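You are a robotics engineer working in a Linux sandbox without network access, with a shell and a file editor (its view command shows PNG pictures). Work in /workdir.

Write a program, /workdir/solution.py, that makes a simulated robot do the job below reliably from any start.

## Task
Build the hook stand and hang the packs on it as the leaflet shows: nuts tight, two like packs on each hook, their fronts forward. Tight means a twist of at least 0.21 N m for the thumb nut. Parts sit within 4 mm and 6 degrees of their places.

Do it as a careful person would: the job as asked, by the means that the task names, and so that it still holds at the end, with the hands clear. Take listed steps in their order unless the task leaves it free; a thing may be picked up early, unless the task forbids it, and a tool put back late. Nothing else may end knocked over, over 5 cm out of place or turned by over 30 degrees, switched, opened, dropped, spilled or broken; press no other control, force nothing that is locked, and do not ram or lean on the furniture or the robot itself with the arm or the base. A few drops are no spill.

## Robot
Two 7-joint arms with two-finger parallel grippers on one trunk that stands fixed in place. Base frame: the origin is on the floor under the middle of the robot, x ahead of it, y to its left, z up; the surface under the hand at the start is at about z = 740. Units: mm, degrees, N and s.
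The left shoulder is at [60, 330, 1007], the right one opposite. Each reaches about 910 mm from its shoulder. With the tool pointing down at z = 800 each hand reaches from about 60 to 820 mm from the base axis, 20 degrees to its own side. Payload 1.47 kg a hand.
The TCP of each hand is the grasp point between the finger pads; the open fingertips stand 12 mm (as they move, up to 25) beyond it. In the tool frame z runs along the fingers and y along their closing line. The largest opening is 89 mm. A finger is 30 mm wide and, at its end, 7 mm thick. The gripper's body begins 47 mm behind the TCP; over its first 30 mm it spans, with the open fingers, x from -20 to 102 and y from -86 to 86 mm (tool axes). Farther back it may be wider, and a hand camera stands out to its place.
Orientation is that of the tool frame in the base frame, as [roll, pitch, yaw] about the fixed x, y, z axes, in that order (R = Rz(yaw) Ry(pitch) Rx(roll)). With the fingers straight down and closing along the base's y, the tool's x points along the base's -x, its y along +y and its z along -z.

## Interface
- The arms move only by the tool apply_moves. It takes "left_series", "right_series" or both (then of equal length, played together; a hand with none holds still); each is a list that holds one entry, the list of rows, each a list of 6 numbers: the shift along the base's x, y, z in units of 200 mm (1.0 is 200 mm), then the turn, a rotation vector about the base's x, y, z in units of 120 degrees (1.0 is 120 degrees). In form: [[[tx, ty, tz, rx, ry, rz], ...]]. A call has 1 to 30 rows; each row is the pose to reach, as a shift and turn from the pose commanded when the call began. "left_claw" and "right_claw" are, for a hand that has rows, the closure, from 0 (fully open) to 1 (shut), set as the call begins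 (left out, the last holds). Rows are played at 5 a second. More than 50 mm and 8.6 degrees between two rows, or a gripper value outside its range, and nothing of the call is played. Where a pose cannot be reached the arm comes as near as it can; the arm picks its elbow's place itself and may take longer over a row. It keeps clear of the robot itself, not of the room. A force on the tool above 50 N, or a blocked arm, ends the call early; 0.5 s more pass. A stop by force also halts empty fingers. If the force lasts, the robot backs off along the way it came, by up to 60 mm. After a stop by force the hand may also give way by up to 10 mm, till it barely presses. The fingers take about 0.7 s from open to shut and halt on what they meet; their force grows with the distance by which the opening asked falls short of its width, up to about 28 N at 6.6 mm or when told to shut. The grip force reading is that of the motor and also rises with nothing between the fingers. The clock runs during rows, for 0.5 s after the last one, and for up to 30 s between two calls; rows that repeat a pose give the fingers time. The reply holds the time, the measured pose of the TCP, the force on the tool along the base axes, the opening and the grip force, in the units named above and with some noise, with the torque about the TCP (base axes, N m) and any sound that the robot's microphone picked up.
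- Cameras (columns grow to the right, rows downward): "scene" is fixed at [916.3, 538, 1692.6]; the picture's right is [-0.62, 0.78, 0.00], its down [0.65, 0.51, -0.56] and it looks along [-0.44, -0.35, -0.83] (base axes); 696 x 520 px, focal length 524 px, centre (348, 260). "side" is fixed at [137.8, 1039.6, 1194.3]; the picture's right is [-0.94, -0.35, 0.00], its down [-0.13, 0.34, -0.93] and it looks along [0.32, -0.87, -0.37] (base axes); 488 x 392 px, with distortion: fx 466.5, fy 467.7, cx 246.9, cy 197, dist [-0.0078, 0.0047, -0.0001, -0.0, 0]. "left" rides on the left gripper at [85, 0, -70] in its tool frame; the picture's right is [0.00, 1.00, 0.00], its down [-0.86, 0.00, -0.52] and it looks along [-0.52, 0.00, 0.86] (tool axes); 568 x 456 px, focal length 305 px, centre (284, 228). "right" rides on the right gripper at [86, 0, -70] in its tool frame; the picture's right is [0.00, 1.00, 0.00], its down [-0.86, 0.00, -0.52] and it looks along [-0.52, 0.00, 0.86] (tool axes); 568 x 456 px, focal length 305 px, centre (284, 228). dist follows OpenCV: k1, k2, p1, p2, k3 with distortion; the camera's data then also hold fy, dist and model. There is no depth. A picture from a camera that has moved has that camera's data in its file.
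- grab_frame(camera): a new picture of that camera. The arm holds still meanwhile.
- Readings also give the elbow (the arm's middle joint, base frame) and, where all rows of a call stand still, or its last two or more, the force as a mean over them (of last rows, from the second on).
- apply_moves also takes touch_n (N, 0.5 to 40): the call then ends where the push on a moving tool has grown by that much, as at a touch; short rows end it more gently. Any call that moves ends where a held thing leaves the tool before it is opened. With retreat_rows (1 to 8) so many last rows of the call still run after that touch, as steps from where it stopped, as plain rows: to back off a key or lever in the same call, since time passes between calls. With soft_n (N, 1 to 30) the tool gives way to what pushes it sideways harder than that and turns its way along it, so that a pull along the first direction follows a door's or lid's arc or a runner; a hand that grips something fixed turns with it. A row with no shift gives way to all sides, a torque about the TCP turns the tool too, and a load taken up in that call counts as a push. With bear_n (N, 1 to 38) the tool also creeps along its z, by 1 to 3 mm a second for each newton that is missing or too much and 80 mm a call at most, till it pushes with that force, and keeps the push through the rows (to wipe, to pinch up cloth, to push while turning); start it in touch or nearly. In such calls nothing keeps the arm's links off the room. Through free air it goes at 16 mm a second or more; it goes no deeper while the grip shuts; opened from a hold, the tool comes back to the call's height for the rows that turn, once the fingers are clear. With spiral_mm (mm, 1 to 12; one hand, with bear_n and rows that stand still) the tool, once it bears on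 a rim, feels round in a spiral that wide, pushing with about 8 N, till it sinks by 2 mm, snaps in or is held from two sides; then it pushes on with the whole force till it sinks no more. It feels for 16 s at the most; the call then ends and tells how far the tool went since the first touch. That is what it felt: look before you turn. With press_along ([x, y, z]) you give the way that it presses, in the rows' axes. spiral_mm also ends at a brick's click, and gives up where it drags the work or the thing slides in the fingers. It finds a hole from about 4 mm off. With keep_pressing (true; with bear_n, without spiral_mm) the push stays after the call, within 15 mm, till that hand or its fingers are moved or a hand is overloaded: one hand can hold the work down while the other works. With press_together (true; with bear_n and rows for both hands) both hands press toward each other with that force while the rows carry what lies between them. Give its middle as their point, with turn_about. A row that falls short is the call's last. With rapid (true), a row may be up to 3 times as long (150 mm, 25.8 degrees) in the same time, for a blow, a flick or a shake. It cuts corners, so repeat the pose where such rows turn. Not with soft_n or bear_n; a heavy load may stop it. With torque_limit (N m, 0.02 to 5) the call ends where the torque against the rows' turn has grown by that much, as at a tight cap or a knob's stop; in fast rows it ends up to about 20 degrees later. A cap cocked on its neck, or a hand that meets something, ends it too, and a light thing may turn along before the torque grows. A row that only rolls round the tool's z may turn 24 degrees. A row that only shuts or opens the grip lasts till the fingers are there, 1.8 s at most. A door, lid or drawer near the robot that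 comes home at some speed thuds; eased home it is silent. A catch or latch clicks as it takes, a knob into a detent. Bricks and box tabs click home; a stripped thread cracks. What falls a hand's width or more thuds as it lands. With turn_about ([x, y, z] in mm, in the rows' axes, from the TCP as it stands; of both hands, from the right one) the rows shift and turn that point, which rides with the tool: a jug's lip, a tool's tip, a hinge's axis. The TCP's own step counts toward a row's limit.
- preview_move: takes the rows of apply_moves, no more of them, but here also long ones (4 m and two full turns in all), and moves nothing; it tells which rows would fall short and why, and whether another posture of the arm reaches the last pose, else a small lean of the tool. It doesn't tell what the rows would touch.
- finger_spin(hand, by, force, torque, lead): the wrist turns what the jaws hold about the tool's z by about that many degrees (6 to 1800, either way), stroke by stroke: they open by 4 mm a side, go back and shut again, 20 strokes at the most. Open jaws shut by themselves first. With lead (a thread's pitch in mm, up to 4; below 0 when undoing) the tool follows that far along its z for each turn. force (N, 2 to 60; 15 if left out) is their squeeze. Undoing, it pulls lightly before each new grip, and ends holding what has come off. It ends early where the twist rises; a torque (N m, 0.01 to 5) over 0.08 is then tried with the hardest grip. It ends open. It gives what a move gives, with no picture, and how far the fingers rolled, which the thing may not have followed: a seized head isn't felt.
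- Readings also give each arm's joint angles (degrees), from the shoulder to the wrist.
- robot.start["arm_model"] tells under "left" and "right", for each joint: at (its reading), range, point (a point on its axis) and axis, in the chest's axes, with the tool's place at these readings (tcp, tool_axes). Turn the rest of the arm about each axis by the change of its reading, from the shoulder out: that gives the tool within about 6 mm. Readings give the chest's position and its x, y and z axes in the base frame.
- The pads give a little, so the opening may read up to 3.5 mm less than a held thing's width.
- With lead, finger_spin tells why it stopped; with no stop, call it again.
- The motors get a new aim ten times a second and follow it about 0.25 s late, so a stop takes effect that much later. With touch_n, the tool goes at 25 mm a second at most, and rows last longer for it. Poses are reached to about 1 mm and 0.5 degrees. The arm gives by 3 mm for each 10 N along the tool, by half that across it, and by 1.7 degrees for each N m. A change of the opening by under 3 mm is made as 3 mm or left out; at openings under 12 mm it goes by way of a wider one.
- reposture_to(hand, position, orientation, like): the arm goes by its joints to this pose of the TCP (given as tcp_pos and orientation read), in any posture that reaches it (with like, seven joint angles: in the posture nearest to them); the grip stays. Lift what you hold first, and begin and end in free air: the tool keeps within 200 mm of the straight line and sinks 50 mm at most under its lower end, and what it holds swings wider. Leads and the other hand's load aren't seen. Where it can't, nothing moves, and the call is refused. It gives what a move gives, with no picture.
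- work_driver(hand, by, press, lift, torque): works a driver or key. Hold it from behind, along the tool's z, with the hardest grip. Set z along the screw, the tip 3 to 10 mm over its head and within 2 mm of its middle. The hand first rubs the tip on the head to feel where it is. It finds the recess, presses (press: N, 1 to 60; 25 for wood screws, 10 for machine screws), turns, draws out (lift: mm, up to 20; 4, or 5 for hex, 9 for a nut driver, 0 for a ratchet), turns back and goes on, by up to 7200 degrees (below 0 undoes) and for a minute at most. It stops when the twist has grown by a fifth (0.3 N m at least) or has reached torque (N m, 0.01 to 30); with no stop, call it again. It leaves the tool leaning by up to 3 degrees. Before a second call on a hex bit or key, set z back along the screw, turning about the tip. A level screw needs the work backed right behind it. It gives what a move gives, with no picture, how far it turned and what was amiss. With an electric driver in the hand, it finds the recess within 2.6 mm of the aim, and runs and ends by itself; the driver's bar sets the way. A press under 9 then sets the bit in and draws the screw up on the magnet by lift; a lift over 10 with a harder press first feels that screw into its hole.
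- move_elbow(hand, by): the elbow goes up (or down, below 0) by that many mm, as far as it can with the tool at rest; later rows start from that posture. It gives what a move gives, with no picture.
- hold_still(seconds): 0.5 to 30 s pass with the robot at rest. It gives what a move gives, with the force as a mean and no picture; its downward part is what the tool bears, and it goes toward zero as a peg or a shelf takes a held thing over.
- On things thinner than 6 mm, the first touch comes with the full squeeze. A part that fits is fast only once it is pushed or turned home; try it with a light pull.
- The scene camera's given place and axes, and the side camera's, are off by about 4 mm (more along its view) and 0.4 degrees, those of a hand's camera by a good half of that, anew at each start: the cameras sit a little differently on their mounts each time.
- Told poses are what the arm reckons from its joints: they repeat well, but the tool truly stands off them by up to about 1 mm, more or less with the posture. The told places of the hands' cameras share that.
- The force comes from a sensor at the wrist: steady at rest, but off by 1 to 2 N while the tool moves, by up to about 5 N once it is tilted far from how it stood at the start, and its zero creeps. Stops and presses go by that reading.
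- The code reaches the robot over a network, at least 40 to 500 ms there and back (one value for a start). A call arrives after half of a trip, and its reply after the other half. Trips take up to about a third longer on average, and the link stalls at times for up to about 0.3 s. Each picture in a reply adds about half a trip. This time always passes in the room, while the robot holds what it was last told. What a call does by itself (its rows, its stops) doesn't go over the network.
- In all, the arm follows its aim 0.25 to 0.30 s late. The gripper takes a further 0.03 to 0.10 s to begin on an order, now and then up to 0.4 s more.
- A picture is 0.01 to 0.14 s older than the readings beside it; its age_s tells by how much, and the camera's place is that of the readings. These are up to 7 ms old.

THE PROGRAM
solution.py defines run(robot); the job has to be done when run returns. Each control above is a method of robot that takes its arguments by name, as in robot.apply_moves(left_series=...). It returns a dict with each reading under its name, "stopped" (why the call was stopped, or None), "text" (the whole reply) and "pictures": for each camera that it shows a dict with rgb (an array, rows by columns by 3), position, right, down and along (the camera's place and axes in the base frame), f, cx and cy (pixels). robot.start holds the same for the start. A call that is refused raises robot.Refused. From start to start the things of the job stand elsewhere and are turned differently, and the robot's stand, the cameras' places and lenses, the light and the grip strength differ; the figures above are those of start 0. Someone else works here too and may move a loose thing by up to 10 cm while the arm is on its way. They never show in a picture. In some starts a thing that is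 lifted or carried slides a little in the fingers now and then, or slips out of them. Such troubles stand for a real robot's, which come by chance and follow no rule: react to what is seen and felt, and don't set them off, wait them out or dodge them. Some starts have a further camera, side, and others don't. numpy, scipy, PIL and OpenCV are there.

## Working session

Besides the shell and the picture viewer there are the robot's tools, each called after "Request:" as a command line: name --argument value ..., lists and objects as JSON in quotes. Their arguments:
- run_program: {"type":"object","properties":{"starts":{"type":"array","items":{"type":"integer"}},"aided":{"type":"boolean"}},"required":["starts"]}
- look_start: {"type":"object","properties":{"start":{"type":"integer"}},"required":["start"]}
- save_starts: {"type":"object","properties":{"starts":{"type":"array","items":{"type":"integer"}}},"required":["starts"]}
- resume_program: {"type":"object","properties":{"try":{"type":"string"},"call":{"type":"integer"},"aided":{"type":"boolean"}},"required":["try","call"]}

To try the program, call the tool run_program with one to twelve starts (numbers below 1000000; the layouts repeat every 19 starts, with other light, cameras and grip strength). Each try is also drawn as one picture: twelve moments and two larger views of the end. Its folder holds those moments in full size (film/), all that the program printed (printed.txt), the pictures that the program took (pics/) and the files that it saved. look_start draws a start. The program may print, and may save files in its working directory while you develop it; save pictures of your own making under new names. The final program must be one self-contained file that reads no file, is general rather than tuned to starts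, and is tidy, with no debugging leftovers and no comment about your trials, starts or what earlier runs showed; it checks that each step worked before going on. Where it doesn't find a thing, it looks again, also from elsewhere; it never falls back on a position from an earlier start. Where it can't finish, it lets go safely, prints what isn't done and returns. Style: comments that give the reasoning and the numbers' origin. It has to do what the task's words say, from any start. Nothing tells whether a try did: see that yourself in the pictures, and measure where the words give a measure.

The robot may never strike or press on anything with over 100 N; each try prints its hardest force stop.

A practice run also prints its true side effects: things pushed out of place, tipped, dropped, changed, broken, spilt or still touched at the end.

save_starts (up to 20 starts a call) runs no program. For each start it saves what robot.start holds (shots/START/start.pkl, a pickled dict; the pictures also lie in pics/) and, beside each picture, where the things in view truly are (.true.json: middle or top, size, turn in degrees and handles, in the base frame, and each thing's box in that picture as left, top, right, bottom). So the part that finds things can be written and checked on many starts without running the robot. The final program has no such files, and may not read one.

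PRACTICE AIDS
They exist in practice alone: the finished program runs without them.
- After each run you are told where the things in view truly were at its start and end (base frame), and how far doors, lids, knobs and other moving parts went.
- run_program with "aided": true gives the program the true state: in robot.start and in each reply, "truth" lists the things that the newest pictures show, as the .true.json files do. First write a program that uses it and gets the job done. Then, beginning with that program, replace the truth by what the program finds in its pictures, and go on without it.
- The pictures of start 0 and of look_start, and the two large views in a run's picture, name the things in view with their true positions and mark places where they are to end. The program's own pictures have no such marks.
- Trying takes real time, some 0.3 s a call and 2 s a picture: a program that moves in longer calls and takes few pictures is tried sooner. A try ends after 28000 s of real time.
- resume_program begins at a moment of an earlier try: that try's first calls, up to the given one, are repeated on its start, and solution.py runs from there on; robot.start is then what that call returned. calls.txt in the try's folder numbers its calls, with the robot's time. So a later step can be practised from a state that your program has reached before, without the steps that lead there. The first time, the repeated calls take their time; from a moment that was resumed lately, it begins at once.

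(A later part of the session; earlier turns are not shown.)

```bash
cd /workdir && wc -l src/*.py && cat dev/build.sh && cat dev/mock.py && cat dev/wrap.py
```

```text
   216 src/a_geom.py
   181 src/b_parts.py
   164 src/c_fit.py
   308 src/d_find.py
   211 src/e_arm.py
   628 src/f_plan.py
   300 src/g_scout.py
   355 src/h_build.py
  2363 total
#!/bin/bash
# build.sh [extra files]: library + extras -> solution.py
cd /workdir; cat src/[a-z]_*.py > dev/lib.py; cat dev/lib.py "$@" > solution.py
"""offline stand-in for the robot: flat-shaded pictures, no real physics. usage: mock.py layout [slip prob] [seed]"""
import os; os.environ['OMP_NUM_THREADS']=os.environ['OPENBLAS_NUM_THREADS']='1'
import sys,pickle,time; sys.path.insert(0,'/workdir/dev')
from lib import *
import lib
cv2.setNumThreads(1)
TAB=np.array([120,112,95.])
def hue(h,d,b=0): return TAB*np.exp(np.array([d*np.cos(np.radians(h)),0,d*np.sin(np.radians(h))])+b)
COL={k:hue(v[0],.65,-.25) for k,v in HUES.items()}
COL.update(wood=TAB*np.exp([.2,0,-.15])*.8,grey=TAB*np.exp([0,0,.15])*1.3,dark=np.array([25,25,27.]),white=TAB*np.exp([0,0,.12])*1.6)
def painted(t):
    n=t.kind.name; S=t.shape.solids
    if n=='base': return [(s,COL['white']*.85) for s in S]+[(Solid(BASE_LABEL,PLATE-.5,PLATE+.03),COL['green'])]+[(box(x-10.4,x+10.4,34.6,55.4,38,39.03),COL['white']*.45) for x in (-146,146)]
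    if n=='easel': return [(S[0],COL['white']),(Solid(LEAFLET_LABEL,-.5,.3,LEAFLET),COL['green']),(Solid(rectangle(22,181,17,85.5),-.5,.1,LEAFLET),COL['white']*.7)]
    if n=='bar': return [(S[0],COL['green'])]+[(s,COL['white']) for s in S[1:]]
    if n=='hook': return [(s,COL['dark']) for s in S[:3]]+[(s,COL['white']*1.2) for s in S[3:]]
    if n=='pack': return [(s,COL[t.colour]) for s in S]+[(box(-25.9,25.9,10,10.95,0,70),COL['white']),(rod((0,-1.03,PACK_HOLE),(0,1.03,PACK_HOLE),6),TAB)]
    return [(s,COL[t.colour]) for s in S]
class Refused(Exception): pass
class Mock:
    Refused=Refused
    def __init__(s,layout,slip=0,seed=0):
        w=pickle.load(open(f'/workdir/dev/world{layout}.pkl','rb')); s.start=w['start']; s.rng=np.random.default_rng(seed); s.slip=slip
        s.W=World(); s.W.things=[Thing(KINDS[n],c,T) for n,c,T in w['things']]; s.table=Solid(w['table'],700,740)
        s.paint={t:painted(t) for t in s.W.things}
        s.arms={n:Arm(s,n) for n in ('left','right')}; s.held={n:None for n in s.arms}; s.t=0; s.pics=0; s.calls=0; s.hits=0
        s.base=[t for t in s.W.things if t.shape is BASE][0]; s.slots=leaflet_steps(s.base); s.doom=None; s.moves=0
        s.uv=np.stack(np.meshgrid(np.arange(568.),np.arange(456.)),-1); s.d=np.concatenate([(s.uv-(283.5,227.5))/305,np.ones((456,568,1))],-1).astype(np.float32)
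        s.noise=s.rng.normal(0,1.2,(456,568,3)).astype(np.float32)
    def reply(s,stopped=None):
        r=dict(stopped=stopped,text='',t=s.t); s.calls+=1
        for n,a in s.arms.items():
            r[n+'_tcp_pos']=a.T[:3,3].copy(); r[n+'_orientation']=Rotation.from_matrix(a.T[:3,:3]).as_euler('xyz',degrees=True); r[n+'_joint angles']=a.q; r[n+'_opening']=a.opening
        return r
    def grab_frame(s,camera):
        a=s.arms[camera]; C=a.T@MOUNT; o=C[:3,3]; rays=s.d@C[:3,:3].T.astype(np.float32); s.pics+=1; s.t+=.3
        z=np.full((456,568),1e9,np.float32); im=np.empty((456,568,3),np.float32); im[:]=(70,50,20)
        items=[(s.table,TAB,np.eye(4))]+[(so,c,t.T) for t in s.W.things for so,c in s.paint[t]]+[(so,np.array([18,18,18.]),a.T) for so in hand_shape(a.opening)[1].solids]
        for so,c,T in items:
            q=carry(inv(C)@T,so.V)
            if q[:,2].max()<5: continue
            if q[:,2].min()<5: x0,y0,x1,y1=0,0,568,456
            else:
                uv=q[:,:2]/q[:,2:]*305+(283.5,227.5); x0,y0=np.maximum(uv.min(0).astype(int)-1,0); x1,y1=np.minimum(uv.max(0).astype(int)+2,(568,456))
                if x1<=x0 or y1<=y0: continue
            N=(so.N@T[:3,:3].T).astype(np.float32); room=(so.D-so.N@carry(inv(T),o)).astype(np.float32)
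            R=rays[y0:y1,x0:x1]; near=np.zeros(R.shape[:2],np.float32); far=near+1e9; sh=near.copy()
            for n,r in zip(N,room):
                rate=R@n+np.float32(1e-12); t=r/rate; m=(rate<0)&(t>near); near[m]=t[m]; sh[m]=.78+.22*n[2]+.14*n[0]+.07*n[1]
                np.minimum(far,np.where(rate>0,t,1e9),out=far)
            m=(near<far)&(near>0)&(near<z[y0:y1,x0:x1]); z[y0:y1,x0:x1][m]=near[m]; im[y0:y1,x0:x1][m]=sh[m][:,None]*c
        rgb=np.clip(cv2.GaussianBlur(im,(0,0),.7)+s.noise,0,255).astype(np.uint8); s.last=rgb
        return dict(pictures={camera:dict(rgb=rgb,f=305.,cx=284,cy=228,right=C[:3,0],down=C[:3,1],along=C[:3,2])})
    def seat(s,t):
        for sl in s.slots:
            if sl.kind is t.kind and all(m.thing for m in sl.mates) and sl.thing in (None,t):
                P=sl.poses()[-1]; h=PACK_HOLE if t.shape is PACK else SADDLE_ROOF if t.shape is HOOK else 0; d=(carry(t.T,(0,0,h))-carry(P,(0,0,h)))
                if norm(d[:2])<(12 if t.shape is PACK else 2.5) and tilt_of(t.T)<6 and -5<d[2]<12: return sl,P
        return None,None
    def fall(s,t,wild):
        xy=t.middle[:2]
        for k in range(300):
            R=max((R@S[:3,:3] for R in t.kind.rests for S in t.kind.twins),key=lambda R:R[2]@t.T[2,:3])
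            R=from_rotvec(unit(np.cross(t.T[:3,:3]@R[2],EZ))*angle(t.T[:3,:3]@R[2],EZ))@t.T[:3,:3]
            if wild: R=turn(EZ,s.rng.uniform(0,360) if t.shape is not BAR else yaw_of(t.T)+s.rng.normal(0,10+k))@t.kind.rests[s.rng.integers(len(t.kind.rests))]
            p=xy+(s.rng.normal(0,15+k,2) if wild else 0); T=t.kind.resting(R,p,level_under(np.r_[p,0],s.W.things)+.02)
            if not wild or (s.W.gap(t.shape,[T],[t])>-.01 and s.table.distance(np.r_[p,720])<-19): break
        if not wild and apart(T,t.T)[0]>3: print('   ## released from a height',t,np.round(apart(T,t.T),1))
        t.T=T
    def claw(s,n,w):
        a=s.arms[n]
        if s.held[n]:
            t,G,width=s.held[n]
            if w<width: return
            s.held[n]=None; s.doom=None; sl,P=s.seat(t)
            if sl:
                sl.thing=t; t.slot=sl; t.T=min((t.T@S for S in t.kind.alike),key=lambda S:apart(S,P)[1])
                if t.shape is not PACK: t.T=P
            else: s.fall(t,False)
        else:
            tip=fingertip(w)
            g=np.stack(np.meshgrid(np.arange(-15,15.1,2),np.arange(tip-43,tip,2)),-1).reshape(-1,2)
            for t in s.W.things:
                if not t.kind.loose or norm(t.middle-a.T[:3,3])>200 or w>=a.opening: continue
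                y=np.arange(-a.opening/2,a.opening/2,.4); P=np.stack(np.broadcast_arrays(g[:,None,0],y[None],g[:,None,1]),-1)
                ins=(t.shape.distance(carry(inv(t.T)@a.T,P))<0).any(0)
                if ins.any() and np.ptp(y[ins])>w:
                    t.T=shifted(t.T,-a.T[:3,1]*(y[ins].min()+y[ins].max())/2); a.opening=np.ptp(y[ins]); s.held[n]=(t,inv(t.T)@a.T,a.opening); s.asked=w
                    if t.slot: t.slot.thing=None; t.slot=None
                    s.doom=s.rng.integers(5,30) if s.rng.random()<s.slip else None
                    return
        a.opening=w
    def apply_moves(s,touch_n=None,**k):
        n='left' if 'left_series' in k else 'right'; a=s.arms[n]; rows=k[n+'_series'][0]; assert 1<=len(rows)<=30
        if n+'_claw' in k: s.claw(n,(1-k[n+'_claw'])*89)
        A=prev=a.aim; s.t+=.8; stop=None; hit=False
        for r in rows:
            T=pose(A[:3,3]+np.array(r[:3])*200,from_rotvec(np.array(r[3:])*120)@A[:3,:3]); d,w=apart(T,prev); prev=T
            if (d>50 or w>8.6) and not k.get('rapid'): raise Refused(f'row {d} {w}')
            s.t+=max(.2,d/25) if touch_n else .2
            q=a.joints.solve(T,-4,a.q)
            if q is None and abs(a.q[2])<30: print('   ## out of reach',n,T[:3,3].round(),a.q.round())
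            a.q=a.q if q is None else q; a.aim=a.T=T; t=None
            if s.held[n]:
                t,G,_=s.held[n]; t.T=T@inv(G); sl,P=s.seat(t)
                up=(P[2,3]+(6 if t.shape is NUT else 0)-t.T[2,3]) if sl else level_under(t.middle,s.W.things)-lowest(t.shape,t.T)
                if up>0:
                    a.T=shifted(T,up*EZ); t.T=a.T@inv(G)
                    if up>3.3 and touch_n: a.aim=a.T; stop='force on the tool changed'; break
                elif not touch_n and d>10 and s.W.gap(t.shape,[t.T],[t])<-1 and not hit: print('   ## load hits',t,t.T[:3,3].round()); hit=True; s.hits+=1
                if s.doom is not None:
                    s.doom-=1
                    if s.doom<0: s.held[n]=s.doom=None; s.fall(t,True); a.opening=s.asked; stop='the held thing left the tool'; print('   ## slip',t,t.middle.round(),'up',t.T[2,:3].round(1)); break
            room=s.W.hand_room(a.opening,[a.T],[t])
            if room<-.3 and not hit: print('   ## hand hits',n,round(room,1),a.T[:3,3].round()); hit=True; s.hits+=1
            if s.slip and not s.held[n] and s.moves<2 and s.rng.random()<.004:
                c=min((t for t in s.W.things if t.kind.loose and not t.slot and t.shape is not POST),key=lambda t:norm(t.middle-T[:3,3]),default=None)
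                if c and norm(c.middle-T[:3,3])>130:
                    S=turned(shifted(c.T,np.r_[s.rng.uniform(-70,70,2),0]),turn(EZ,s.rng.uniform(-40,40)),c.middle)
                    if s.W.gap(c.shape,[S],[c])>10 and s.table.distance(np.r_[S[:2,3],720])<-19: c.T=S; s.moves+=1; print('   ## moved',c)
        return s.reply(stop)
    def reposture_to(s,hand,position,orientation,like=None):
        a=s.arms[hand]; a.aim=a.T=pose(position,Rotation.from_euler('xyz',orientation,degrees=True).as_matrix()); a.q=np.array(like); s.t+=5; return s.reply()
    def finger_spin(s,hand,**k):
        a=s.arms[hand]; s.claw(hand,41); a.aim=a.T=shifted(a.T,-6*EZ); s.t+=150; return s.reply('the twist at the wrist rose to the torque asked for')
if __name__=='__main__':
    m=Mock(int(sys.argv[1]),float(sys.argv[2]) if len(sys.argv)>2 else 0,int(sys.argv[3]) if len(sys.argv)>3 else 0)
    tr=Builder.transfer
    def transfer(self,leg):
        a,b=leg.thing.T@leg.before@leg.grip.G,leg.goal.poses()[-1]@leg.after@leg.grip.G
        print(f"[{m.t:.0f}s cpu {time.process_time():.0f}] {leg.arm.name} {leg.thing} -> {getattr(leg.goal,'name','spot')} cost {leg.cost:.1f} tilts {angle(a[:3,2],-EZ):.0f} {angle(b[:3,2],-EZ):.0f}",flush=True); tr(self,leg)
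    Builder.transfer=transfer
    lib.print=lambda *a: None if (' sits ' in a[0] and float(a[0].split(' sits ')[1].split()[0])<1.5) or a[0].startswith('review') else print(*a,flush=True)
    lib.PATIENCE=int(os.environ.get('PAT',4)); B=[]; init=Builder.__init__
    def keep(self,robot): init(self,robot); B.append(self)
    Builder.__init__=keep
    try: run(m)
    finally: cv2.imwrite('/tmp/mock.png',m.last[...,::-1])
    for t in m.W.things:
        k=min((k for k in B[0].world.things if k.kind is t.kind and k.colour==t.colour),key=lambda k:norm(k.middle-t.middle),default=None)
        if k is None or norm(k.middle-t.middle)>4: print('   ## unknown',t,t.middle.round(),t.T[2,:3].round(1),'in base',carry(inv(m.base.T),t.middle).round(),None if k is None else k.middle.round())
    pickle.dump(dict(true=[(t.kind.name,t.colour,t.T) for t in m.W.things],known=[(t.kind.name,t.colour,t.T,t.slot and t.slot.name) for t in B[0].world.things]),open('/tmp/mock_end_%s.pkl'%'_'.join(sys.argv[1:]),'wb'))
    print('layout',sys.argv[1:],'sim',round(m.t),'pics',m.pics,'calls',m.calls,'cpu',round(time.process_time()),'hits',m.hits,'filled',sum(sl.thing is not None and sl.thing.colour==sl.colour for sl in m.slots))


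# ==== development wrapper
import builtins, pickle, time, traceback
class Rec:
    def __init__(s, robot):
        s.robot, s.Refused, s.start = robot, robot.Refused, robot.start
        s.log, s.t, s.pics, s.truth = [], 0, 0, robot.start.get('truth')
    def __getattr__(s, name):
        def f(**k):
            try: r = getattr(s.robot, name)(**k)
            except s.Refused as e:
                s.log.append((name, k, 'refused ' + str(e))); print('   refused', name, str(e)[:200]); raise
            q = {a: b for a, b in r.items() if a != 'pictures'}
            q['pictures'] = {c: {a: b for a, b in p.items() if a != 'rgb'} for c, p in (r.get('pictures') or {}).items()}
            s.pics += len(q['pictures']); s.t = r.get('t', s.t); s.truth = r.get('truth', s.truth)
            s.log.append((name, k, q))
            if r.get('stopped') and name != 'grab_frame': print('   stop:', name, r['stopped'][:90])
            return r
        return f
def save(rec):
    pickle.dump(dict(start={a: b for a, b in rec.start.items() if a != 'pictures'}, log=rec.log), open('rec.pkl', 'wb'))
_run = run
PATIENCE = 5
def run(robot):
    global print
    rec = Rec(robot)
    out = open('log.txt', 'w')
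    def print(*a):
        builtins.print(f'[{rec.t:.0f}s c{len(rec.log)} p{rec.pics}]', *a, flush=True, file=out)
        if str(a[0]).startswith(('Stopped', 'The stand is', 'CRASH', 'end cpu')): builtins.print(*a)
    tr, cg, ex = Builder.transfer, Builder.check_grip, Scout.examine
    def transfer(self, leg):
        a, b = leg.thing.T @ leg.before @ leg.grip.G, leg.goal.poses()[-1] @ leg.after @ leg.grip.G
        print(f"{leg.arm.name} {leg.thing} {leg.thing.T[:3,3].round()} -> {getattr(leg.goal,'name','spot')} cost {leg.cost:.1f} tilts {angle(a[:3,2],-EZ):.0f} {angle(b[:3,2],-EZ):.0f} G {leg.grip.G[:3,3].round()} cpu {time.process_time():.0f}")
        tr(self, leg)
    def check_grip(self, arm, view):
        G = arm.load.G; ok = cg(self, arm, view); D = inv(G) @ arm.load.G
        if max(apart(G, arm.load.G)) > 0.1: print('   in hand', D[:3, 3].round(1), rotvec(D[:3, :3]).round(1))
        return ok
    def examine(self, arm, thing, then=None):
        T = thing.T; ex(self, arm, thing, then); d = thing.kind.differ(T, thing.T)
        if d[0] > 3 or (d[1] > 5 and thing.shape is not NUT): print(f'   examine {thing}: moved {d[0]:.1f} mm {d[1]:.0f} deg, up {thing.T[2,:3].round(2)}')
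    dr = Builder.drag
    def drag(self, leg):
        print(f"{leg.arm.name} DRAG {leg.thing} {leg.thing.T[:3,3].round()} by {leg.away[0].round()}"); dr(self, leg)
    Builder.drag = drag
    Builder.transfer, Builder.check_grip, Scout.examine = transfer, check_grip, examine
    try: _run(rec)
    except Exception: print('CRASH', traceback.format_exc())
    finally: save(rec)
    print(f'end cpu {time.process_time():.0f}')
```

```bash
cd /workdir && cat src/a_*.py src/b_*.py src/e_*.py
```

```text
import itertools

import cv2
import numpy as np
from scipy import ndimage
from scipy.spatial.transform import Rotation

EX, EY, EZ = np.eye(3)


# ---------------------------------------------------------------- poses (4 x 4 matrices, mm, degrees)

def turn(axis, degrees):
    return Rotation.from_rotvec(np.asarray(axis, float) * degrees, degrees=True).as_matrix()


def pose(p=(0, 0, 0), R=None):
    T = np.eye(4)
    T[:3, 3] = p
    if R is not None:
        T[:3, :3] = R
    return T


def flat_pose(x, y, z, yaw):
    return pose((x, y, z), turn(EZ, yaw))


def inv(T):
    return pose(-T[:3, :3].T @ T[:3, 3], T[:3, :3].T)


def carry(T, P):
    """Points of a frame, given in the frame around it."""
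    return np.asarray(P, float) @ T[:3, :3].T + T[:3, 3]


def shifted(T, d):
    return pose(T[:3, 3] + d, T[:3, :3])


def turned(T, R, about):
    return pose(about + R @ (T[:3, 3] - about), R @ T[:3, :3])


def rotvec(R):
    return Rotation.from_matrix(R).as_rotvec(degrees=True)


def from_rotvec(v):
    return Rotation.from_rotvec(v, degrees=True).as_matrix()


def norm(v):
    return np.linalg.norm(v, axis=-1)


def unit(v):
    v = np.asarray(v, float)
    return v / np.maximum(norm(v)[..., None], 1e-9)


def wrap(a, period=360.0):
    return (a + period / 2) % period - period / 2


def heading(v):
    return np.degrees(np.arctan2(v[1], v[0]))


def angle(a, b):
    return np.degrees(np.arccos(np.clip(unit(a) @ unit(b), -1, 1)))


def yaw_of(T):
    return heading(T[:3, 0])


def tilt_of(T):
    return angle(T[:3, 2], EZ)


def apart(A, B):
    """Distance and angle between two poses."""
    return norm(A[:3, 3] - B[:3, 3]), norm(rotvec(A[:3, :3] @ B[:3, :3].T))


def between(A, B, share):
    return pose(A[:3, 3] + share * (B[:3, 3] - A[:3, 3]), from_rotvec(share * rotvec(B[:3, :3] @ A[:3, :3].T)) @ A[:3, :3])


def line(corners, mm, degrees=8.0):
    """Poses in even steps from the first corner (left out) through the others."""
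    poses = []
    for A, B in zip(corners, corners[1:]):
        n = int(max(1, *np.ceil(np.array(apart(A, B)) / (mm, degrees))))
        poses += [between(A, B, i / n) for i in range(1, n + 1)]
    return poses


# ---------------------------------------------------------------- shapes

class Solid:
    """A convex prism: a counter-clockwise outline drawn out from z0 to z1, in the frame T."""

    def __init__(self, outline, z0, z1, T=np.eye(4), smooth=False):
        outline = np.asarray(outline, float)
        n = len(outline)
        side = unit(np.roll(outline, -1, 0) - outline)
        normals = np.vstack([np.c_[side[:, 1], -side[:, 0], np.zeros(n)], -EZ, EZ])
        self.V = carry(T, np.vstack([np.c_[outline, np.full(n, z)] for z in (z0, z1)]))
        self.N = normals @ T[:3, :3].T
        self.D = (self.V @ self.N.T).max(0)
        # An edge is (corner, corner, face, face, only seen as an outline).
        self.edges = []
        for i in range(n):
            j = (i + 1) % n
            self.edges += [(i, j, i, n, False), (n + i, n + j, i, n + 1, False), (j, n + j, i, j, smooth)]

    def distance(self, P):
        """Lower bound of the distance of points from the solid; below 0 inside."""
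        return (P @ self.N.T - self.D).max(-1)

    def entry(self, origin, rays, grow=0.0):
        """Where rays enter the solid, in units of their length; inf where they miss."""
        room = self.D + grow - self.N @ origin
        rate = rays @ self.N.T
        rate = np.where(np.abs(rate) < 1e-9, 1e-9, rate)
        t = room / rate
        near = np.where(rate < 0, t, 0.0).max(-1)
        far = np.where(rate > 0, t, np.inf).min(-1)
        return np.where(near < far, near, np.inf)


def rectangle(x0, x1, y0, y1):
    return [(x0, y0), (x1, y0), (x1, y1), (x0, y1)]


def circle(r, n=16):
    a = np.arange(n) * 2 * np.pi / n
    return np.c_[r * np.cos(a), r * np.sin(a)]


def box(x0, x1, y0, y1, z0, z1):
    return Solid(rectangle(x0, x1, y0, y1), z0, z1)


def rod(a, b, r):
    a, b = np.asarray(a, float), np.asarray(b, float)
    z = unit(b - a)
    x = unit(np.cross(z, np.eye(3)[np.argmin(np.abs(z))]))
    return Solid(circle(r), 0, norm(b - a), pose(a, np.c_[x, np.cross(z, x), z]), smooth=True)


def drawn(outline, T):
    """Edges of an outline that lies in a face (the x-y plane of T): a print or the rim of a hole."""
    P = carry(T, np.c_[np.asarray(outline, float), np.zeros(len(outline))])
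    return [(a, b, T[:3, 2], T[:3, 2], False) for a, b in zip(P, np.roll(P, -1, 0))]


class Shape:
    """Solids, with points strung along all edges that a picture may show."""

    def __init__(self, solids, lines=(), step=2.0, plain=()):
        self.solids = list(solids) + list(plain)
        self.V = np.vstack([s.V for s in self.solids])
        self.low, self.high = self.V.min(0), self.V.max(0)
        self.middle = (self.low + self.high) / 2
        self.radius = norm(self.V - self.middle).max()
        self.N, self.D = np.vstack([s.N for s in self.solids]), np.concatenate([s.D for s in self.solids])
        self.first_faces = np.cumsum([0] + [len(s.D) for s in self.solids[:-1]])
        # For clearances: points on every edge, 4 mm apart at the most.
        self.hull = np.unique(np.vstack([np.linspace(s.V[a], s.V[b], 2 + int(norm(s.V[a] - s.V[b]) / 4))
                                         for s in self.solids for a, b, *_ in s.edges]).round(1), axis=0)
        edges = [(s.V[a], s.V[b], s.N[f], s.N[g], smooth, s) for s in solids for a, b, f, g, smooth in s.edges]
        rows = []
        for a, b, f, g, smooth, own in edges + [edge + (None,) for edge in lines]:
            n = max(1, int(round(norm(b - a) / step)))
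            P = a + np.outer((np.arange(n) + 0.5) / n, b - a)
            keep = np.ones(n, bool)
            for other in self.solids if own else ():
                # Where two solids are joined there is no edge.
                if other is not own:
                    keep &= (other.distance(P + 0.2 * f) > 0.01) & (other.distance(P + 0.2 * g) > 0.01)
            rows += [np.r_[p, unit(b - a), f, g, smooth] for p in P[keep]]
        rows = np.array(rows).reshape(-1, 13)
        self.P, self.T, self.F, self.G = (rows[:, i:i + 3] for i in (0, 3, 6, 9))
        self.smooth = rows[:, 12] > 0

    def distance(self, P):
        return np.maximum.reduceat(P @ self.N.T - self.D, self.first_faces, -1).min(-1)

    def entry(self, T, origin, rays, grow=0.0):
        """As Solid.entry, for the shape standing at T."""
        o, rays = carry(inv(T), origin), rays @ T[:3, :3]
        t = np.full(len(rays), np.inf)
        near = norm(np.cross(self.middle - o, unit(rays))) < self.radius + 2 * max(grow, 0)
        if near.any():
            t[near] = np.min([s.entry(o, rays[near], grow) for s in self.solids], 0)
        return t


def gap(a, A, b, B, enough):
    """The distance between the shapes a and b at the poses A and B, or enough if it is more than that."""
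    M = inv(B) @ A
    if norm(carry(M, a.middle) - b.middle) < a.radius + b.radius + enough:
        for one, other, M in ((a, b, M), (b, a, inv(M))):
            P, near = carry(M, one.hull), max(enough, 0)
            P = P[((P > other.low - near) & (P < other.high + near)).all(1)]
            if len(P):
                enough = min(enough, other.distance(P).min())
    return enough


def lowest(shape, T):
    return (shape.V @ T[2, :3]).min() + T[2, 3]


# ---------------------------------------------------------------- the parts
# Sizes were measured in hand-camera pictures. In each part's frame z is up from its foot and -y is its front.

TABLE = 740.0
PLATE = 6.8                      # top of the base plate, on which the posts stand
SOCKET_X, SOCKET_Y, SOCKET_TOP = 146.0, 45.0, 39.0
POST_SHOULDER, POST_TOP = 127.5, 159.0
BAR_TOP = 20.0
HOOK_X = (-99.0, -33.0, 33.0, 99.0)            # middles between the bar's pairs of ribs
SADDLE_ROOF, SADDLE_TOP = 19.3, 32.0
WIRE = np.array([(0, -11.5, 6.3), (0, -71.0, 8.3), (0, -80.5, 13.5)])    # root, bend and tip
WIRE_R = 2.5
SAG = 3.5                        # degrees by which a loaded hook tips forward, from the saddle's play on the bar
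NUT_TOP = 18.0
PACK_BOX, PACK_HOLE, HOLE_R = 70.0, 85.7, 6.0
COLOURS = ('pink', 'yellow', 'blue', 'purple')
ROWS = (-23.0, -63.0)            # the two rows of packs, from the bar's middle, as the leaflet's view from above has them
BOARD_TOP, HOLDER_X, RAIL_Y, RAIL_TOP = 8.0, 35.0, -135.0, 36.0

FACING_FRONT = np.c_[EX, EZ, -EY]              # a frame whose x-y plane is a front face
LEAFLET = pose(R=turn(EX, 60))                 # the sheet's plane on its easel
LEAFLET_LABEL = rectangle(48, 155, 19, 34)     # the base's label in the view from above, which is drawn to half size
BASE_LABEL = rectangle(-110, 110, -65, -35.2)
PACK_BACK = np.array([(-25.9, 10.9, 0), (25.9, 10.9, 0), (25.9, 10.9, PACK_BOX), (-25.9, 10.9, PACK_BOX)])


def make_base():
    solids = [box(-161.3, 161.3, -69.5, 69.5, 3, PLATE)]
    lines = drawn(BASE_LABEL, pose((0, 0, PLATE)))
    for x in (-SOCKET_X, SOCKET_X):
        solids.append(box(x - 12.5, x + 12.5, SOCKET_Y - 12.5, SOCKET_Y + 12.5, PLATE, SOCKET_TOP))
        lines += drawn(rectangle(-10.4, 10.4, -10.4, 10.4), pose((x, SOCKET_Y, SOCKET_TOP)))
    return Shape(solids, lines, 3.0)


def make_bar():
    solids = [box(-154, 154, -7.9, 7.9, 0, BAR_TOP)]
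    lines = []
    for x in (-SOCKET_X, SOCKET_X):
        lines += drawn(rectangle(-3.5, 3.5, -3.5, 3.5), pose((x, 0, BAR_TOP)))
    for middle, side in itertools.product(HOOK_X, (-14.5, 14.5)):
        x = middle + side
        rib = [(x - 2.9, BAR_TOP), (x + 2.9, BAR_TOP), (x + 1.1, 24.2), (x - 1.1, 24.2)]
        solids.append(Solid(rib, -7.9, 7.9, pose(R=FACING_FRONT)))
    return Shape(solids, lines, 2.5)


def make_saddle():
    return [box(-9.9, 9.9, -11.4, 11.4, SADDLE_ROOF, 31.7),
            box(-9.9, 9.9, -11.4, -8.6, 0, SADDLE_ROOF), box(-9.9, 9.9, 8.6, 11.4, 0, SADDLE_ROOF)]


def make_pack():
    lines = []
    for side in (0, 180):
        lines += drawn(circle(HOLE_R) + (0, PACK_HOLE), pose(R=turn(EZ, side)) @ pose((0, -1, 0), FACING_FRONT))
    return Shape([box(-25.9, 25.9, -10.9, 10.9, 0, PACK_BOX), box(-18.9, 18.9, -1, 1, PACK_BOX, 98.5)], lines)


def make_board():
    """The fixed board on which the posts come, with their two holders, a rail and two pins."""
    solids = [box(-68, 148, -260, 30, 0, BOARD_TOP), box(-58, 138, RAIL_Y - 7.5, RAIL_Y + 7.5, BOARD_TOP, RAIL_TOP)]
    solids += [box(x - 15, x + 15, -15, 15, BOARD_TOP, RAIL_TOP) for x in (-HOLDER_X, HOLDER_X)]
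    return Shape(solids, step=4.0, plain=[rod((108, y, BOARD_TOP), (108, y, 18), 2.5) for y in (0, -62)])


def make_easel():
    body = Solid([(2, 0), (200, 0), (165, 277), (160, 277)], -210, 210, pose(R=np.c_[EY, EZ, EX]))
    lines = sum((drawn(r, LEAFLET) for r in (rectangle(-210, 210, 7, 320), rectangle(22, 181, 17, 85.5), LEAFLET_LABEL)), [])
    return Shape([], lines, 6.0, plain=[body])


BASE, BAR, PACK, BOARD, EASEL = make_base(), make_bar(), make_pack(), make_board(), make_easel()
POST = Shape([box(-8, 8, -8, 8, 0, POST_SHOULDER), rod((0, 0, POST_SHOULDER), (0, 0, POST_TOP), 3)])
SADDLE = Shape(make_saddle(), step=1.5)
# The bright wire mirrors its surroundings, and its edges are only steady from close by.
HOOK = Shape(make_saddle(), step=1.5, plain=[rod(a, b, WIRE_R) for a, b in zip(WIRE, WIRE[1:])])
NEAR_HOOK = Shape(HOOK.solids, step=1.5)
NUT = Shape([rod((0, 0, 5), (0, 0, NUT_TOP), 13.5), rod((0, 0, 0), (0, 0, 5), 9)],
            drawn(circle(3.2, 12), pose((0, 0, NUT_TOP))) + drawn(circle(3.2, 12), pose(R=turn(EX, 180))), 1.5)


def lying(up):
    """The axes of a thing that lies with this one of its own pointing up."""
    return from_rotvec(unit(np.cross(up, EZ) + 1e-6 * EX) * angle(up, EZ))


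class Kind:
    """A sort of thing.

    marked: its solids that bear the colour it is sought by; ups: the axes that may point up when it lies at rest;
    folds: how often its outline repeats round z; alike: how often the part itself does;
    spots: (points, their face's normal, +1 if they have the colour or -1 if not), which tell its sides apart.
    """

    def __init__(self, name, shape, marked, ups, folds=1, alike=1, spots=()):
        self.name, self.shape, self.marked, self.spots = name, shape, marked, spots
        self.loose = len(ups) > 1
        V = np.vstack([s.V for s in marked])
        self.middle = (V.min(0) + V.max(0)) / 2
        self.radius = norm(V - self.middle).max()
        self.rests = [lying(up) for up in ups]
        self.twins = [pose(R=turn(EZ, 360 * i / folds)) for i in range(folds)]
        self.alike = [pose(R=turn(EZ, 360 * i / alike)) for i in range(alike)]

    def resting(self, R, xy, level):
        """The pose with these axes that lies on the level, its middle over xy."""
        return pose(np.r_[xy - (R @ self.middle)[:2], level - self.loose * (self.shape.V @ R[2]).min()], R)

    def differ(self, A, B):
        """How far apart two poses look: mm at the middle, and degrees."""
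        return norm(carry(A, self.middle) - carry(B, self.middle)), min(apart(A @ S, B)[1] for S in self.twins)


# The bar's ribs are white. A pack's front has its full colour round a white disc, and its back is pale.
RIB_SPOTS = [([(x + d, y, z) for x in HOOK_X for d in (-14.5, 14.5)], normal, sign)
             for y, z, normal, sign in ((0, 22, EZ, -1), (0, 0, -EZ, 1), (-8, 8, -EY, 1), (8, 8, EY, 1))]
FACE_SPOTS = [(list(itertools.product((-21, -18, 18, 21), [11 * side], (18, 48, 52, 55))), side * EY, -side) for side in (-1, 1)]
KINDS = {k.name: k for k in (
    Kind('base', BASE, [Solid(BASE_LABEL, PLATE - 0.5, PLATE)], [EZ]),
    Kind('board', BOARD, BOARD.solids[:4], [EZ]),
    Kind('easel', EASEL, [Solid(LEAFLET_LABEL, -0.5, 0, LEAFLET)], [EZ]),
    Kind('post', POST, POST.solids[:1], [EZ, EX], 4, 4),
    Kind('bar', BAR, BAR.solids[:1], [EZ, -EZ, EY], 2, 2, RIB_SPOTS),
    Kind('nut', NUT, NUT.solids, [EZ, -EZ, EX], 12, 12),
    Kind('hook', HOOK, HOOK.solids[:3], [EZ, -EZ, EX, -EY], 2),
    Kind('pack', PACK, PACK.solids, [EZ, EY, -EY, EX, -EX], 2, 1, FACE_SPOTS))}
STOCK = {('board', 'wood'): 1, ('base', 'green'): 1, ('bar', 'green'): 1, ('easel', 'green'): 1,
         **{('pack', colour): 2 for colour in COLOURS}, ('hook', 'dark'): 4, ('nut', 'dark'): 2, ('post', 'grey'): 2}


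class Thing:
    def __init__(self, kind, colour, T):
        self.kind, self.shape, self.colour, self.T = kind, kind.shape, colour, T
        self.slot = None         # the slot that it is in, well seated or not
        self.placed = False      # whether it has been seen to sit as it should
        self.seen_by = None      # the arm that has measured it; the two arms reckon about 1.5 mm apart

    def __str__(self):
        return f'{self.colour} pack' if self.shape is PACK else self.kind.name

    @property
    def middle(self):
        return carry(self.T, self.kind.middle)


# ---------------------------------------------------------------- the hand (tool frame)

OPEN = 89.0
DOWN = np.diag([-1.0, 1.0, -1.0])
# The hand camera's nominal place; the columns are the picture's right, down and along.
MOUNT = pose((85.6, 0, -70), np.c_[EY, unit((-0.856, 0, -0.517)), unit((-0.517, 0, 0.856))])
HANDS = {}


def fingertip(opening):
    """How far the fingertips stand beyond the TCP: they swing on 55 mm links, from 12 mm (open) to 25."""
    return np.sqrt(55.0 ** 2 - (35.5 - (OPEN - opening) / 2) ** 2) - 30.0


def hand_shape(opening):
    """Fingers, links, body, camera and wrist, as measured with the other hand's camera."""
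    w = int(round(opening))
    if w not in HANDS:
        tip, y = fingertip(w), w / 2
        knuckle = (np.interp(w, (0, 18, 56, 89), (52, 60, 76, 87)), np.interp(w, (0, 18, 56, 89), (-40, -43, -55, -68)))
        link = [(y + 1, tip - 43), (min(y, 30), -60), (50, -86), (knuckle[0], knuckle[1] - 6), knuckle, (y + 13, tip - 42)]
        link = cv2.convexHull(np.float32(link))[:, 0]
        solids = []
        for side in (0, 180):
            T = pose(R=turn(EZ, side))
            solids += [Solid(rectangle(-15, 15, y, y + 7), tip - 43, tip, T),
                       Solid(rectangle(-15, 15, y + 7, y + 13), tip - 43, tip - 13, T),
                       Solid(link, -14, 14, T @ pose(R=np.c_[EY, EZ, EX]))]
        solids += [Solid([(-38, -150), (38, -150), (27, -47), (-27, -47)], -53, 53, pose(R=FACING_FRONT)),
                   box(-57, -30, -27, 27, -120, -80), Solid(circle(52, 8), -260, -150),
                   Solid([(35, -130), (103, -88), (103, -54), (72, -54), (35, -115)], -16, 16, pose(R=FACING_FRONT))]
        HANDS[w] = Shape(solids, step=4.0), Shape(solids[:7], step=50.0)
    return HANDS[w]


# ---------------------------------------------------------------- the arms

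class Trouble(Exception):
    """A step did not go as planned."""


def split(R):
    """A tool orientation as a lean from straight down (a rotation vector) and a spin about the vertical."""
    lean = unit(np.cross(-EZ, R[:, 2])) * angle(-EZ, R[:, 2])
    return lean, heading((from_rotvec(-lean) @ R @ DOWN)[:, 0])


def tool_axes(spin, lean=(0, 0, 0)):
    return from_rotvec(lean) @ turn(EZ, spin) @ DOWN


def backed(T, distance):
    """The tool drawn back along its fingers."""
    return shifted(T, -distance * T[:3, 2])


class Kinematics:
    """The arm's joints, from the model that the robot gives."""

    WRIST = 247.0                # from the TCP back to the wrist's height, by that model

    def __init__(self, model, chest, side):
        self.side = side
        self.at = np.array(model['at'], float)
        self.low, self.high = np.array(model['range'], float).T
        self.points = carry(chest, model['point'])
        self.axes = unit(model['axis']) @ chest[:3, :3].T
        self.cross = np.array([np.cross(np.eye(3), a) for a in self.axes])
        self.tool = chest @ pose(model['tcp'], Rotation.from_matrix(np.transpose(model['tool_axes'])).as_matrix())
        self.shoulder = self.points[0]
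        # The first joint reads 0 when the arm points straight ahead; it may count either way round.
        self.sense = np.sign(self.axes[0][2])

    def forward(self, q):
        """The tool's pose, and each joint's place and axis."""
        a = np.radians(q - self.at)[:, None, None]
        turns = np.eye(3) + np.sin(a) * self.cross + (1 - np.cos(a)) * (self.cross @ self.cross)
        R, p, points, axes = np.eye(3), np.zeros(3), [], []
        for Q, point, axis in zip(turns, self.points, self.axes):
            points.append(R @ point + p)
            axes.append(R @ axis)
            R = R @ Q
            p = points[-1] - R @ point
        return pose(p, R) @ self.tool, np.array(points), np.array(axes)

    def converge(self, T, q):
        """Joint angles near q that reach T with the elbow as upright as may be, or None."""
        q = np.array(q, float)
        for _ in range(30):
            now, points, axes = self.forward(q)
            error = np.r_[(T[:3, 3] - now[:3, 3]) / 300, np.radians(rotvec(T[:3, :3] @ now[:3, :3].T))]
            if norm(error) < 3e-3:
                return q
            J = np.c_[np.cross(axes, now[:3, 3] - points) / 300, axes].T
            J[:, 2] *= 0.2
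            step = J.T @ np.linalg.solve(J @ J.T + (1e-4 + 0.02 * norm(error)) * np.eye(6), error)
            step[2] *= 0.2
            q += np.degrees(step) * min(1.0, 0.5 / np.abs(step).max())
            q[3] = max(q[3], 30.0)
        return None

    def solve(self, T, margin=10.0):
        """An elbow-up posture for the pose, off the joints' ends, the trunk and the other arm's side; or None."""
        wrist = backed(T, self.WRIST)[:3, 3]
        if not 190 + margin < norm(wrist - self.shoulder) < 745 - 2 * margin:
            return None
        if min(norm(wrist[:2] - xy) for xy in (0, self.shoulder[:2] * (1, -1))) < 210 + 2 * margin or self.side * T[1, 3] < 2 * margin - 300:
            return None
        a = heading(wrist - self.shoulder)
        # The last joint is at its end when the camera's side of the hand faces the shoulder.
        first = self.sense * a, 10, 0, 110, 0, 60, self.sense * wrap(a - split(T[:3, :3])[1] - 180)
        q = self.converge(T, first)
        if q is not None:
            q[[4, 6]] = wrap(q[[4, 6]])
        if q is None or q[3] < 30 + margin or np.any(q < self.low + margin) or np.any(q > self.high - margin):
            return None
        return q

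    def polar(self, T, q=None):
        """A pose as radius, bearing, height, roll and lean about the shoulder. Even steps in these suit the joints."""
        lean, spin = split(T[:3, :3])
        d = T[:3, 3] - self.shoulder
        a, last = heading(d), 0 if q is None else self.sense * q[6]
        return np.r_[norm(d[:2]), a, T[2, 3], last + wrap(a - spin - 180 - last), (turn(EZ, -a) @ lean)[:2]]

    def unpolar(self, u):
        R = turn(EZ, u[1])
        return pose(self.shoulder * (1, 1, 0) + R @ (u[0], 0, u[2]), R @ tool_axes(-180 - u[3], (u[4], u[5], 0)))

    @staticmethod
    def rows_between(u, v):
        """How many rows the way takes, a little under the 50 mm and 8.6 degrees that one may have."""
        d = v - u
        mm = norm([d[0], np.radians(d[1]) * max(u[0], v[0]), d[2]])
        return max(mm / 46, np.hypot(d[1] - d[3], norm(d[4:]) + abs(np.radians(d[1])) * max(norm(u[4:]), norm(v[4:]))) / 7.6)


class Load:
    """What a hand holds: G is the tool's pose in the thing's frame."""

    def __init__(self, thing, G, width):
        self.thing, self.G, self.width = thing, G, width


class Dropped(Trouble):
    def __init__(self, thing):
        super().__init__(f'the {thing} slipped out of the fingers')
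        self.thing = thing


class Arm:
    def __init__(self, robot, name):
        self.robot, self.name = robot, name
        self.side = 1 if name == 'left' else -1
        start = robot.start
        chest = pose(start['chest position'], np.transpose(start['chest axes']))
        self.joints = Kinematics(start['arm_model'][name], chest, self.side)
        self.camera, self.load = Camera(), None
        # Beside its shoulder and above everything, the hand is out of the other one's way.
        self.parking = pose((300, 560 * self.side, 1080), tool_axes(100 * self.side))
        self.read(start)
        self.aim, self.arrivals = self.T.copy(), 0

    def read(self, reply):
        n = self.name
        self.T = pose(reply[n + '_tcp_pos'], Rotation.from_euler('xyz', reply[n + '_orientation'], degrees=True).as_matrix())
        self.q = np.array(reply[n + '_joint angles'], float)
        self.opening, self.stopped = reply[n + '_opening'], reply['stopped'] or ''
        if self.load:
            self.load.thing.T = self.T @ inv(self.load.G)

    def call(self, tool, **arguments):
        """Any tool that moves this arm by itself."""
        self.read(getattr(self.robot, tool)(hand=self.name, **arguments))
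        self.aim, self.arrivals = self.T.copy(), 0

    def series(self, poses):
        """The poses as rows, in their units of 200 mm and 120 degrees; the turns count on past half a turn."""
        rows, last = [], np.zeros(3)
        for T in poses:
            v = rotvec(T[:3, :3] @ self.aim[:3, :3].T)
            last = min(v, v - 360 * unit(v), key=lambda w: norm(w - last))
            rows.append(np.r_[(T[:3, 3] - self.aim[:3, 3]) / 200, last / 120].tolist())
        return {self.name + '_series': [rows]}

    def gets_through(self, poses):
        picked = np.linspace(len(poses) - 1, 0, min(len(poses), 30)).round().astype(int)[::-1]
        try:
            return 'every row is in reach' in self.robot.preview_move(**self.series([poses[i] for i in picked]))['text']
        except self.robot.Refused:
            return False

    def play(self, poses, opening=None, **options):
        """One call of apply_moves through these poses. Tells whether the last one was reached."""
        if opening is not None:
            options[self.name + '_claw'] = float(np.clip(1 - opening / OPEN, 0, 1))
        self.read(self.robot.apply_moves(**self.series(poses), **options))
        distance, twist = apart(self.T, poses[-1])
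        arrived = not self.stopped and distance < 5 and twist < 3
        # Rows count from the commanded pose, which is not told. After a stop it is near the measured one,
        # and from then on the mean of the readings in free air gives it.
        if not arrived or 'bear_n' in options:
            self.aim, self.arrivals = self.T.copy(), 0
        elif 'touch_n' in options or opening is not None:
            self.aim = poses[-1]
        else:
            self.arrivals += 1
            self.aim = between(poses[-1], self.T, max(1 / self.arrivals, 0.25))
        # The pads give by 3.5 mm at the most, so a narrower grip is empty.
        if self.load and ('left the tool' in self.stopped or self.opening < max(self.load.width - 5.5, 0.6)):
            thing, self.load = self.load.thing, None
            raise Dropped(thing)
        return arrived

    def follow(self, poses, opening=None, **options):
        """Plays any number of rows, and one more for the arm to catch up."""
        poses = poses + poses[-1:]
        while poses:
            # Rows are turns from the call's first pose, so a call must stay short of half a turn.
            n = next((i for i, T in enumerate(poses[:30]) if apart(T, self.aim)[1] > 160), 30)
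            if not self.play(poses[:n], opening, **options):
                return False
            poses, opening = poses[n:], None
        return True

    def move(self, *targets, pace=20.0, **options):
        """Goes straight to each target in turn, pace mm a row."""
        return self.follow(line([self.aim, *targets], pace), **options)

    def grip(self, opening):
        self.play([self.aim] * 2, opening)

    def reposture(self, T):
        q = self.joints.solve(T, 0)
        try:
            self.call('reposture_to', position=T[:3, 3].tolist(), **({} if q is None else {'like': q.tolist()}),
                      orientation=Rotation.from_matrix(T[:3, :3]).as_euler('xyz', degrees=True).tolist())
        except self.robot.Refused:
            return False
        return apart(self.T, T)[0] < 5

    def look(self):
        picture = self.robot.grab_frame(camera=self.name)['pictures'][self.name]
        return View(self.camera, picture, self.T[:3, 3], self.opening)
```

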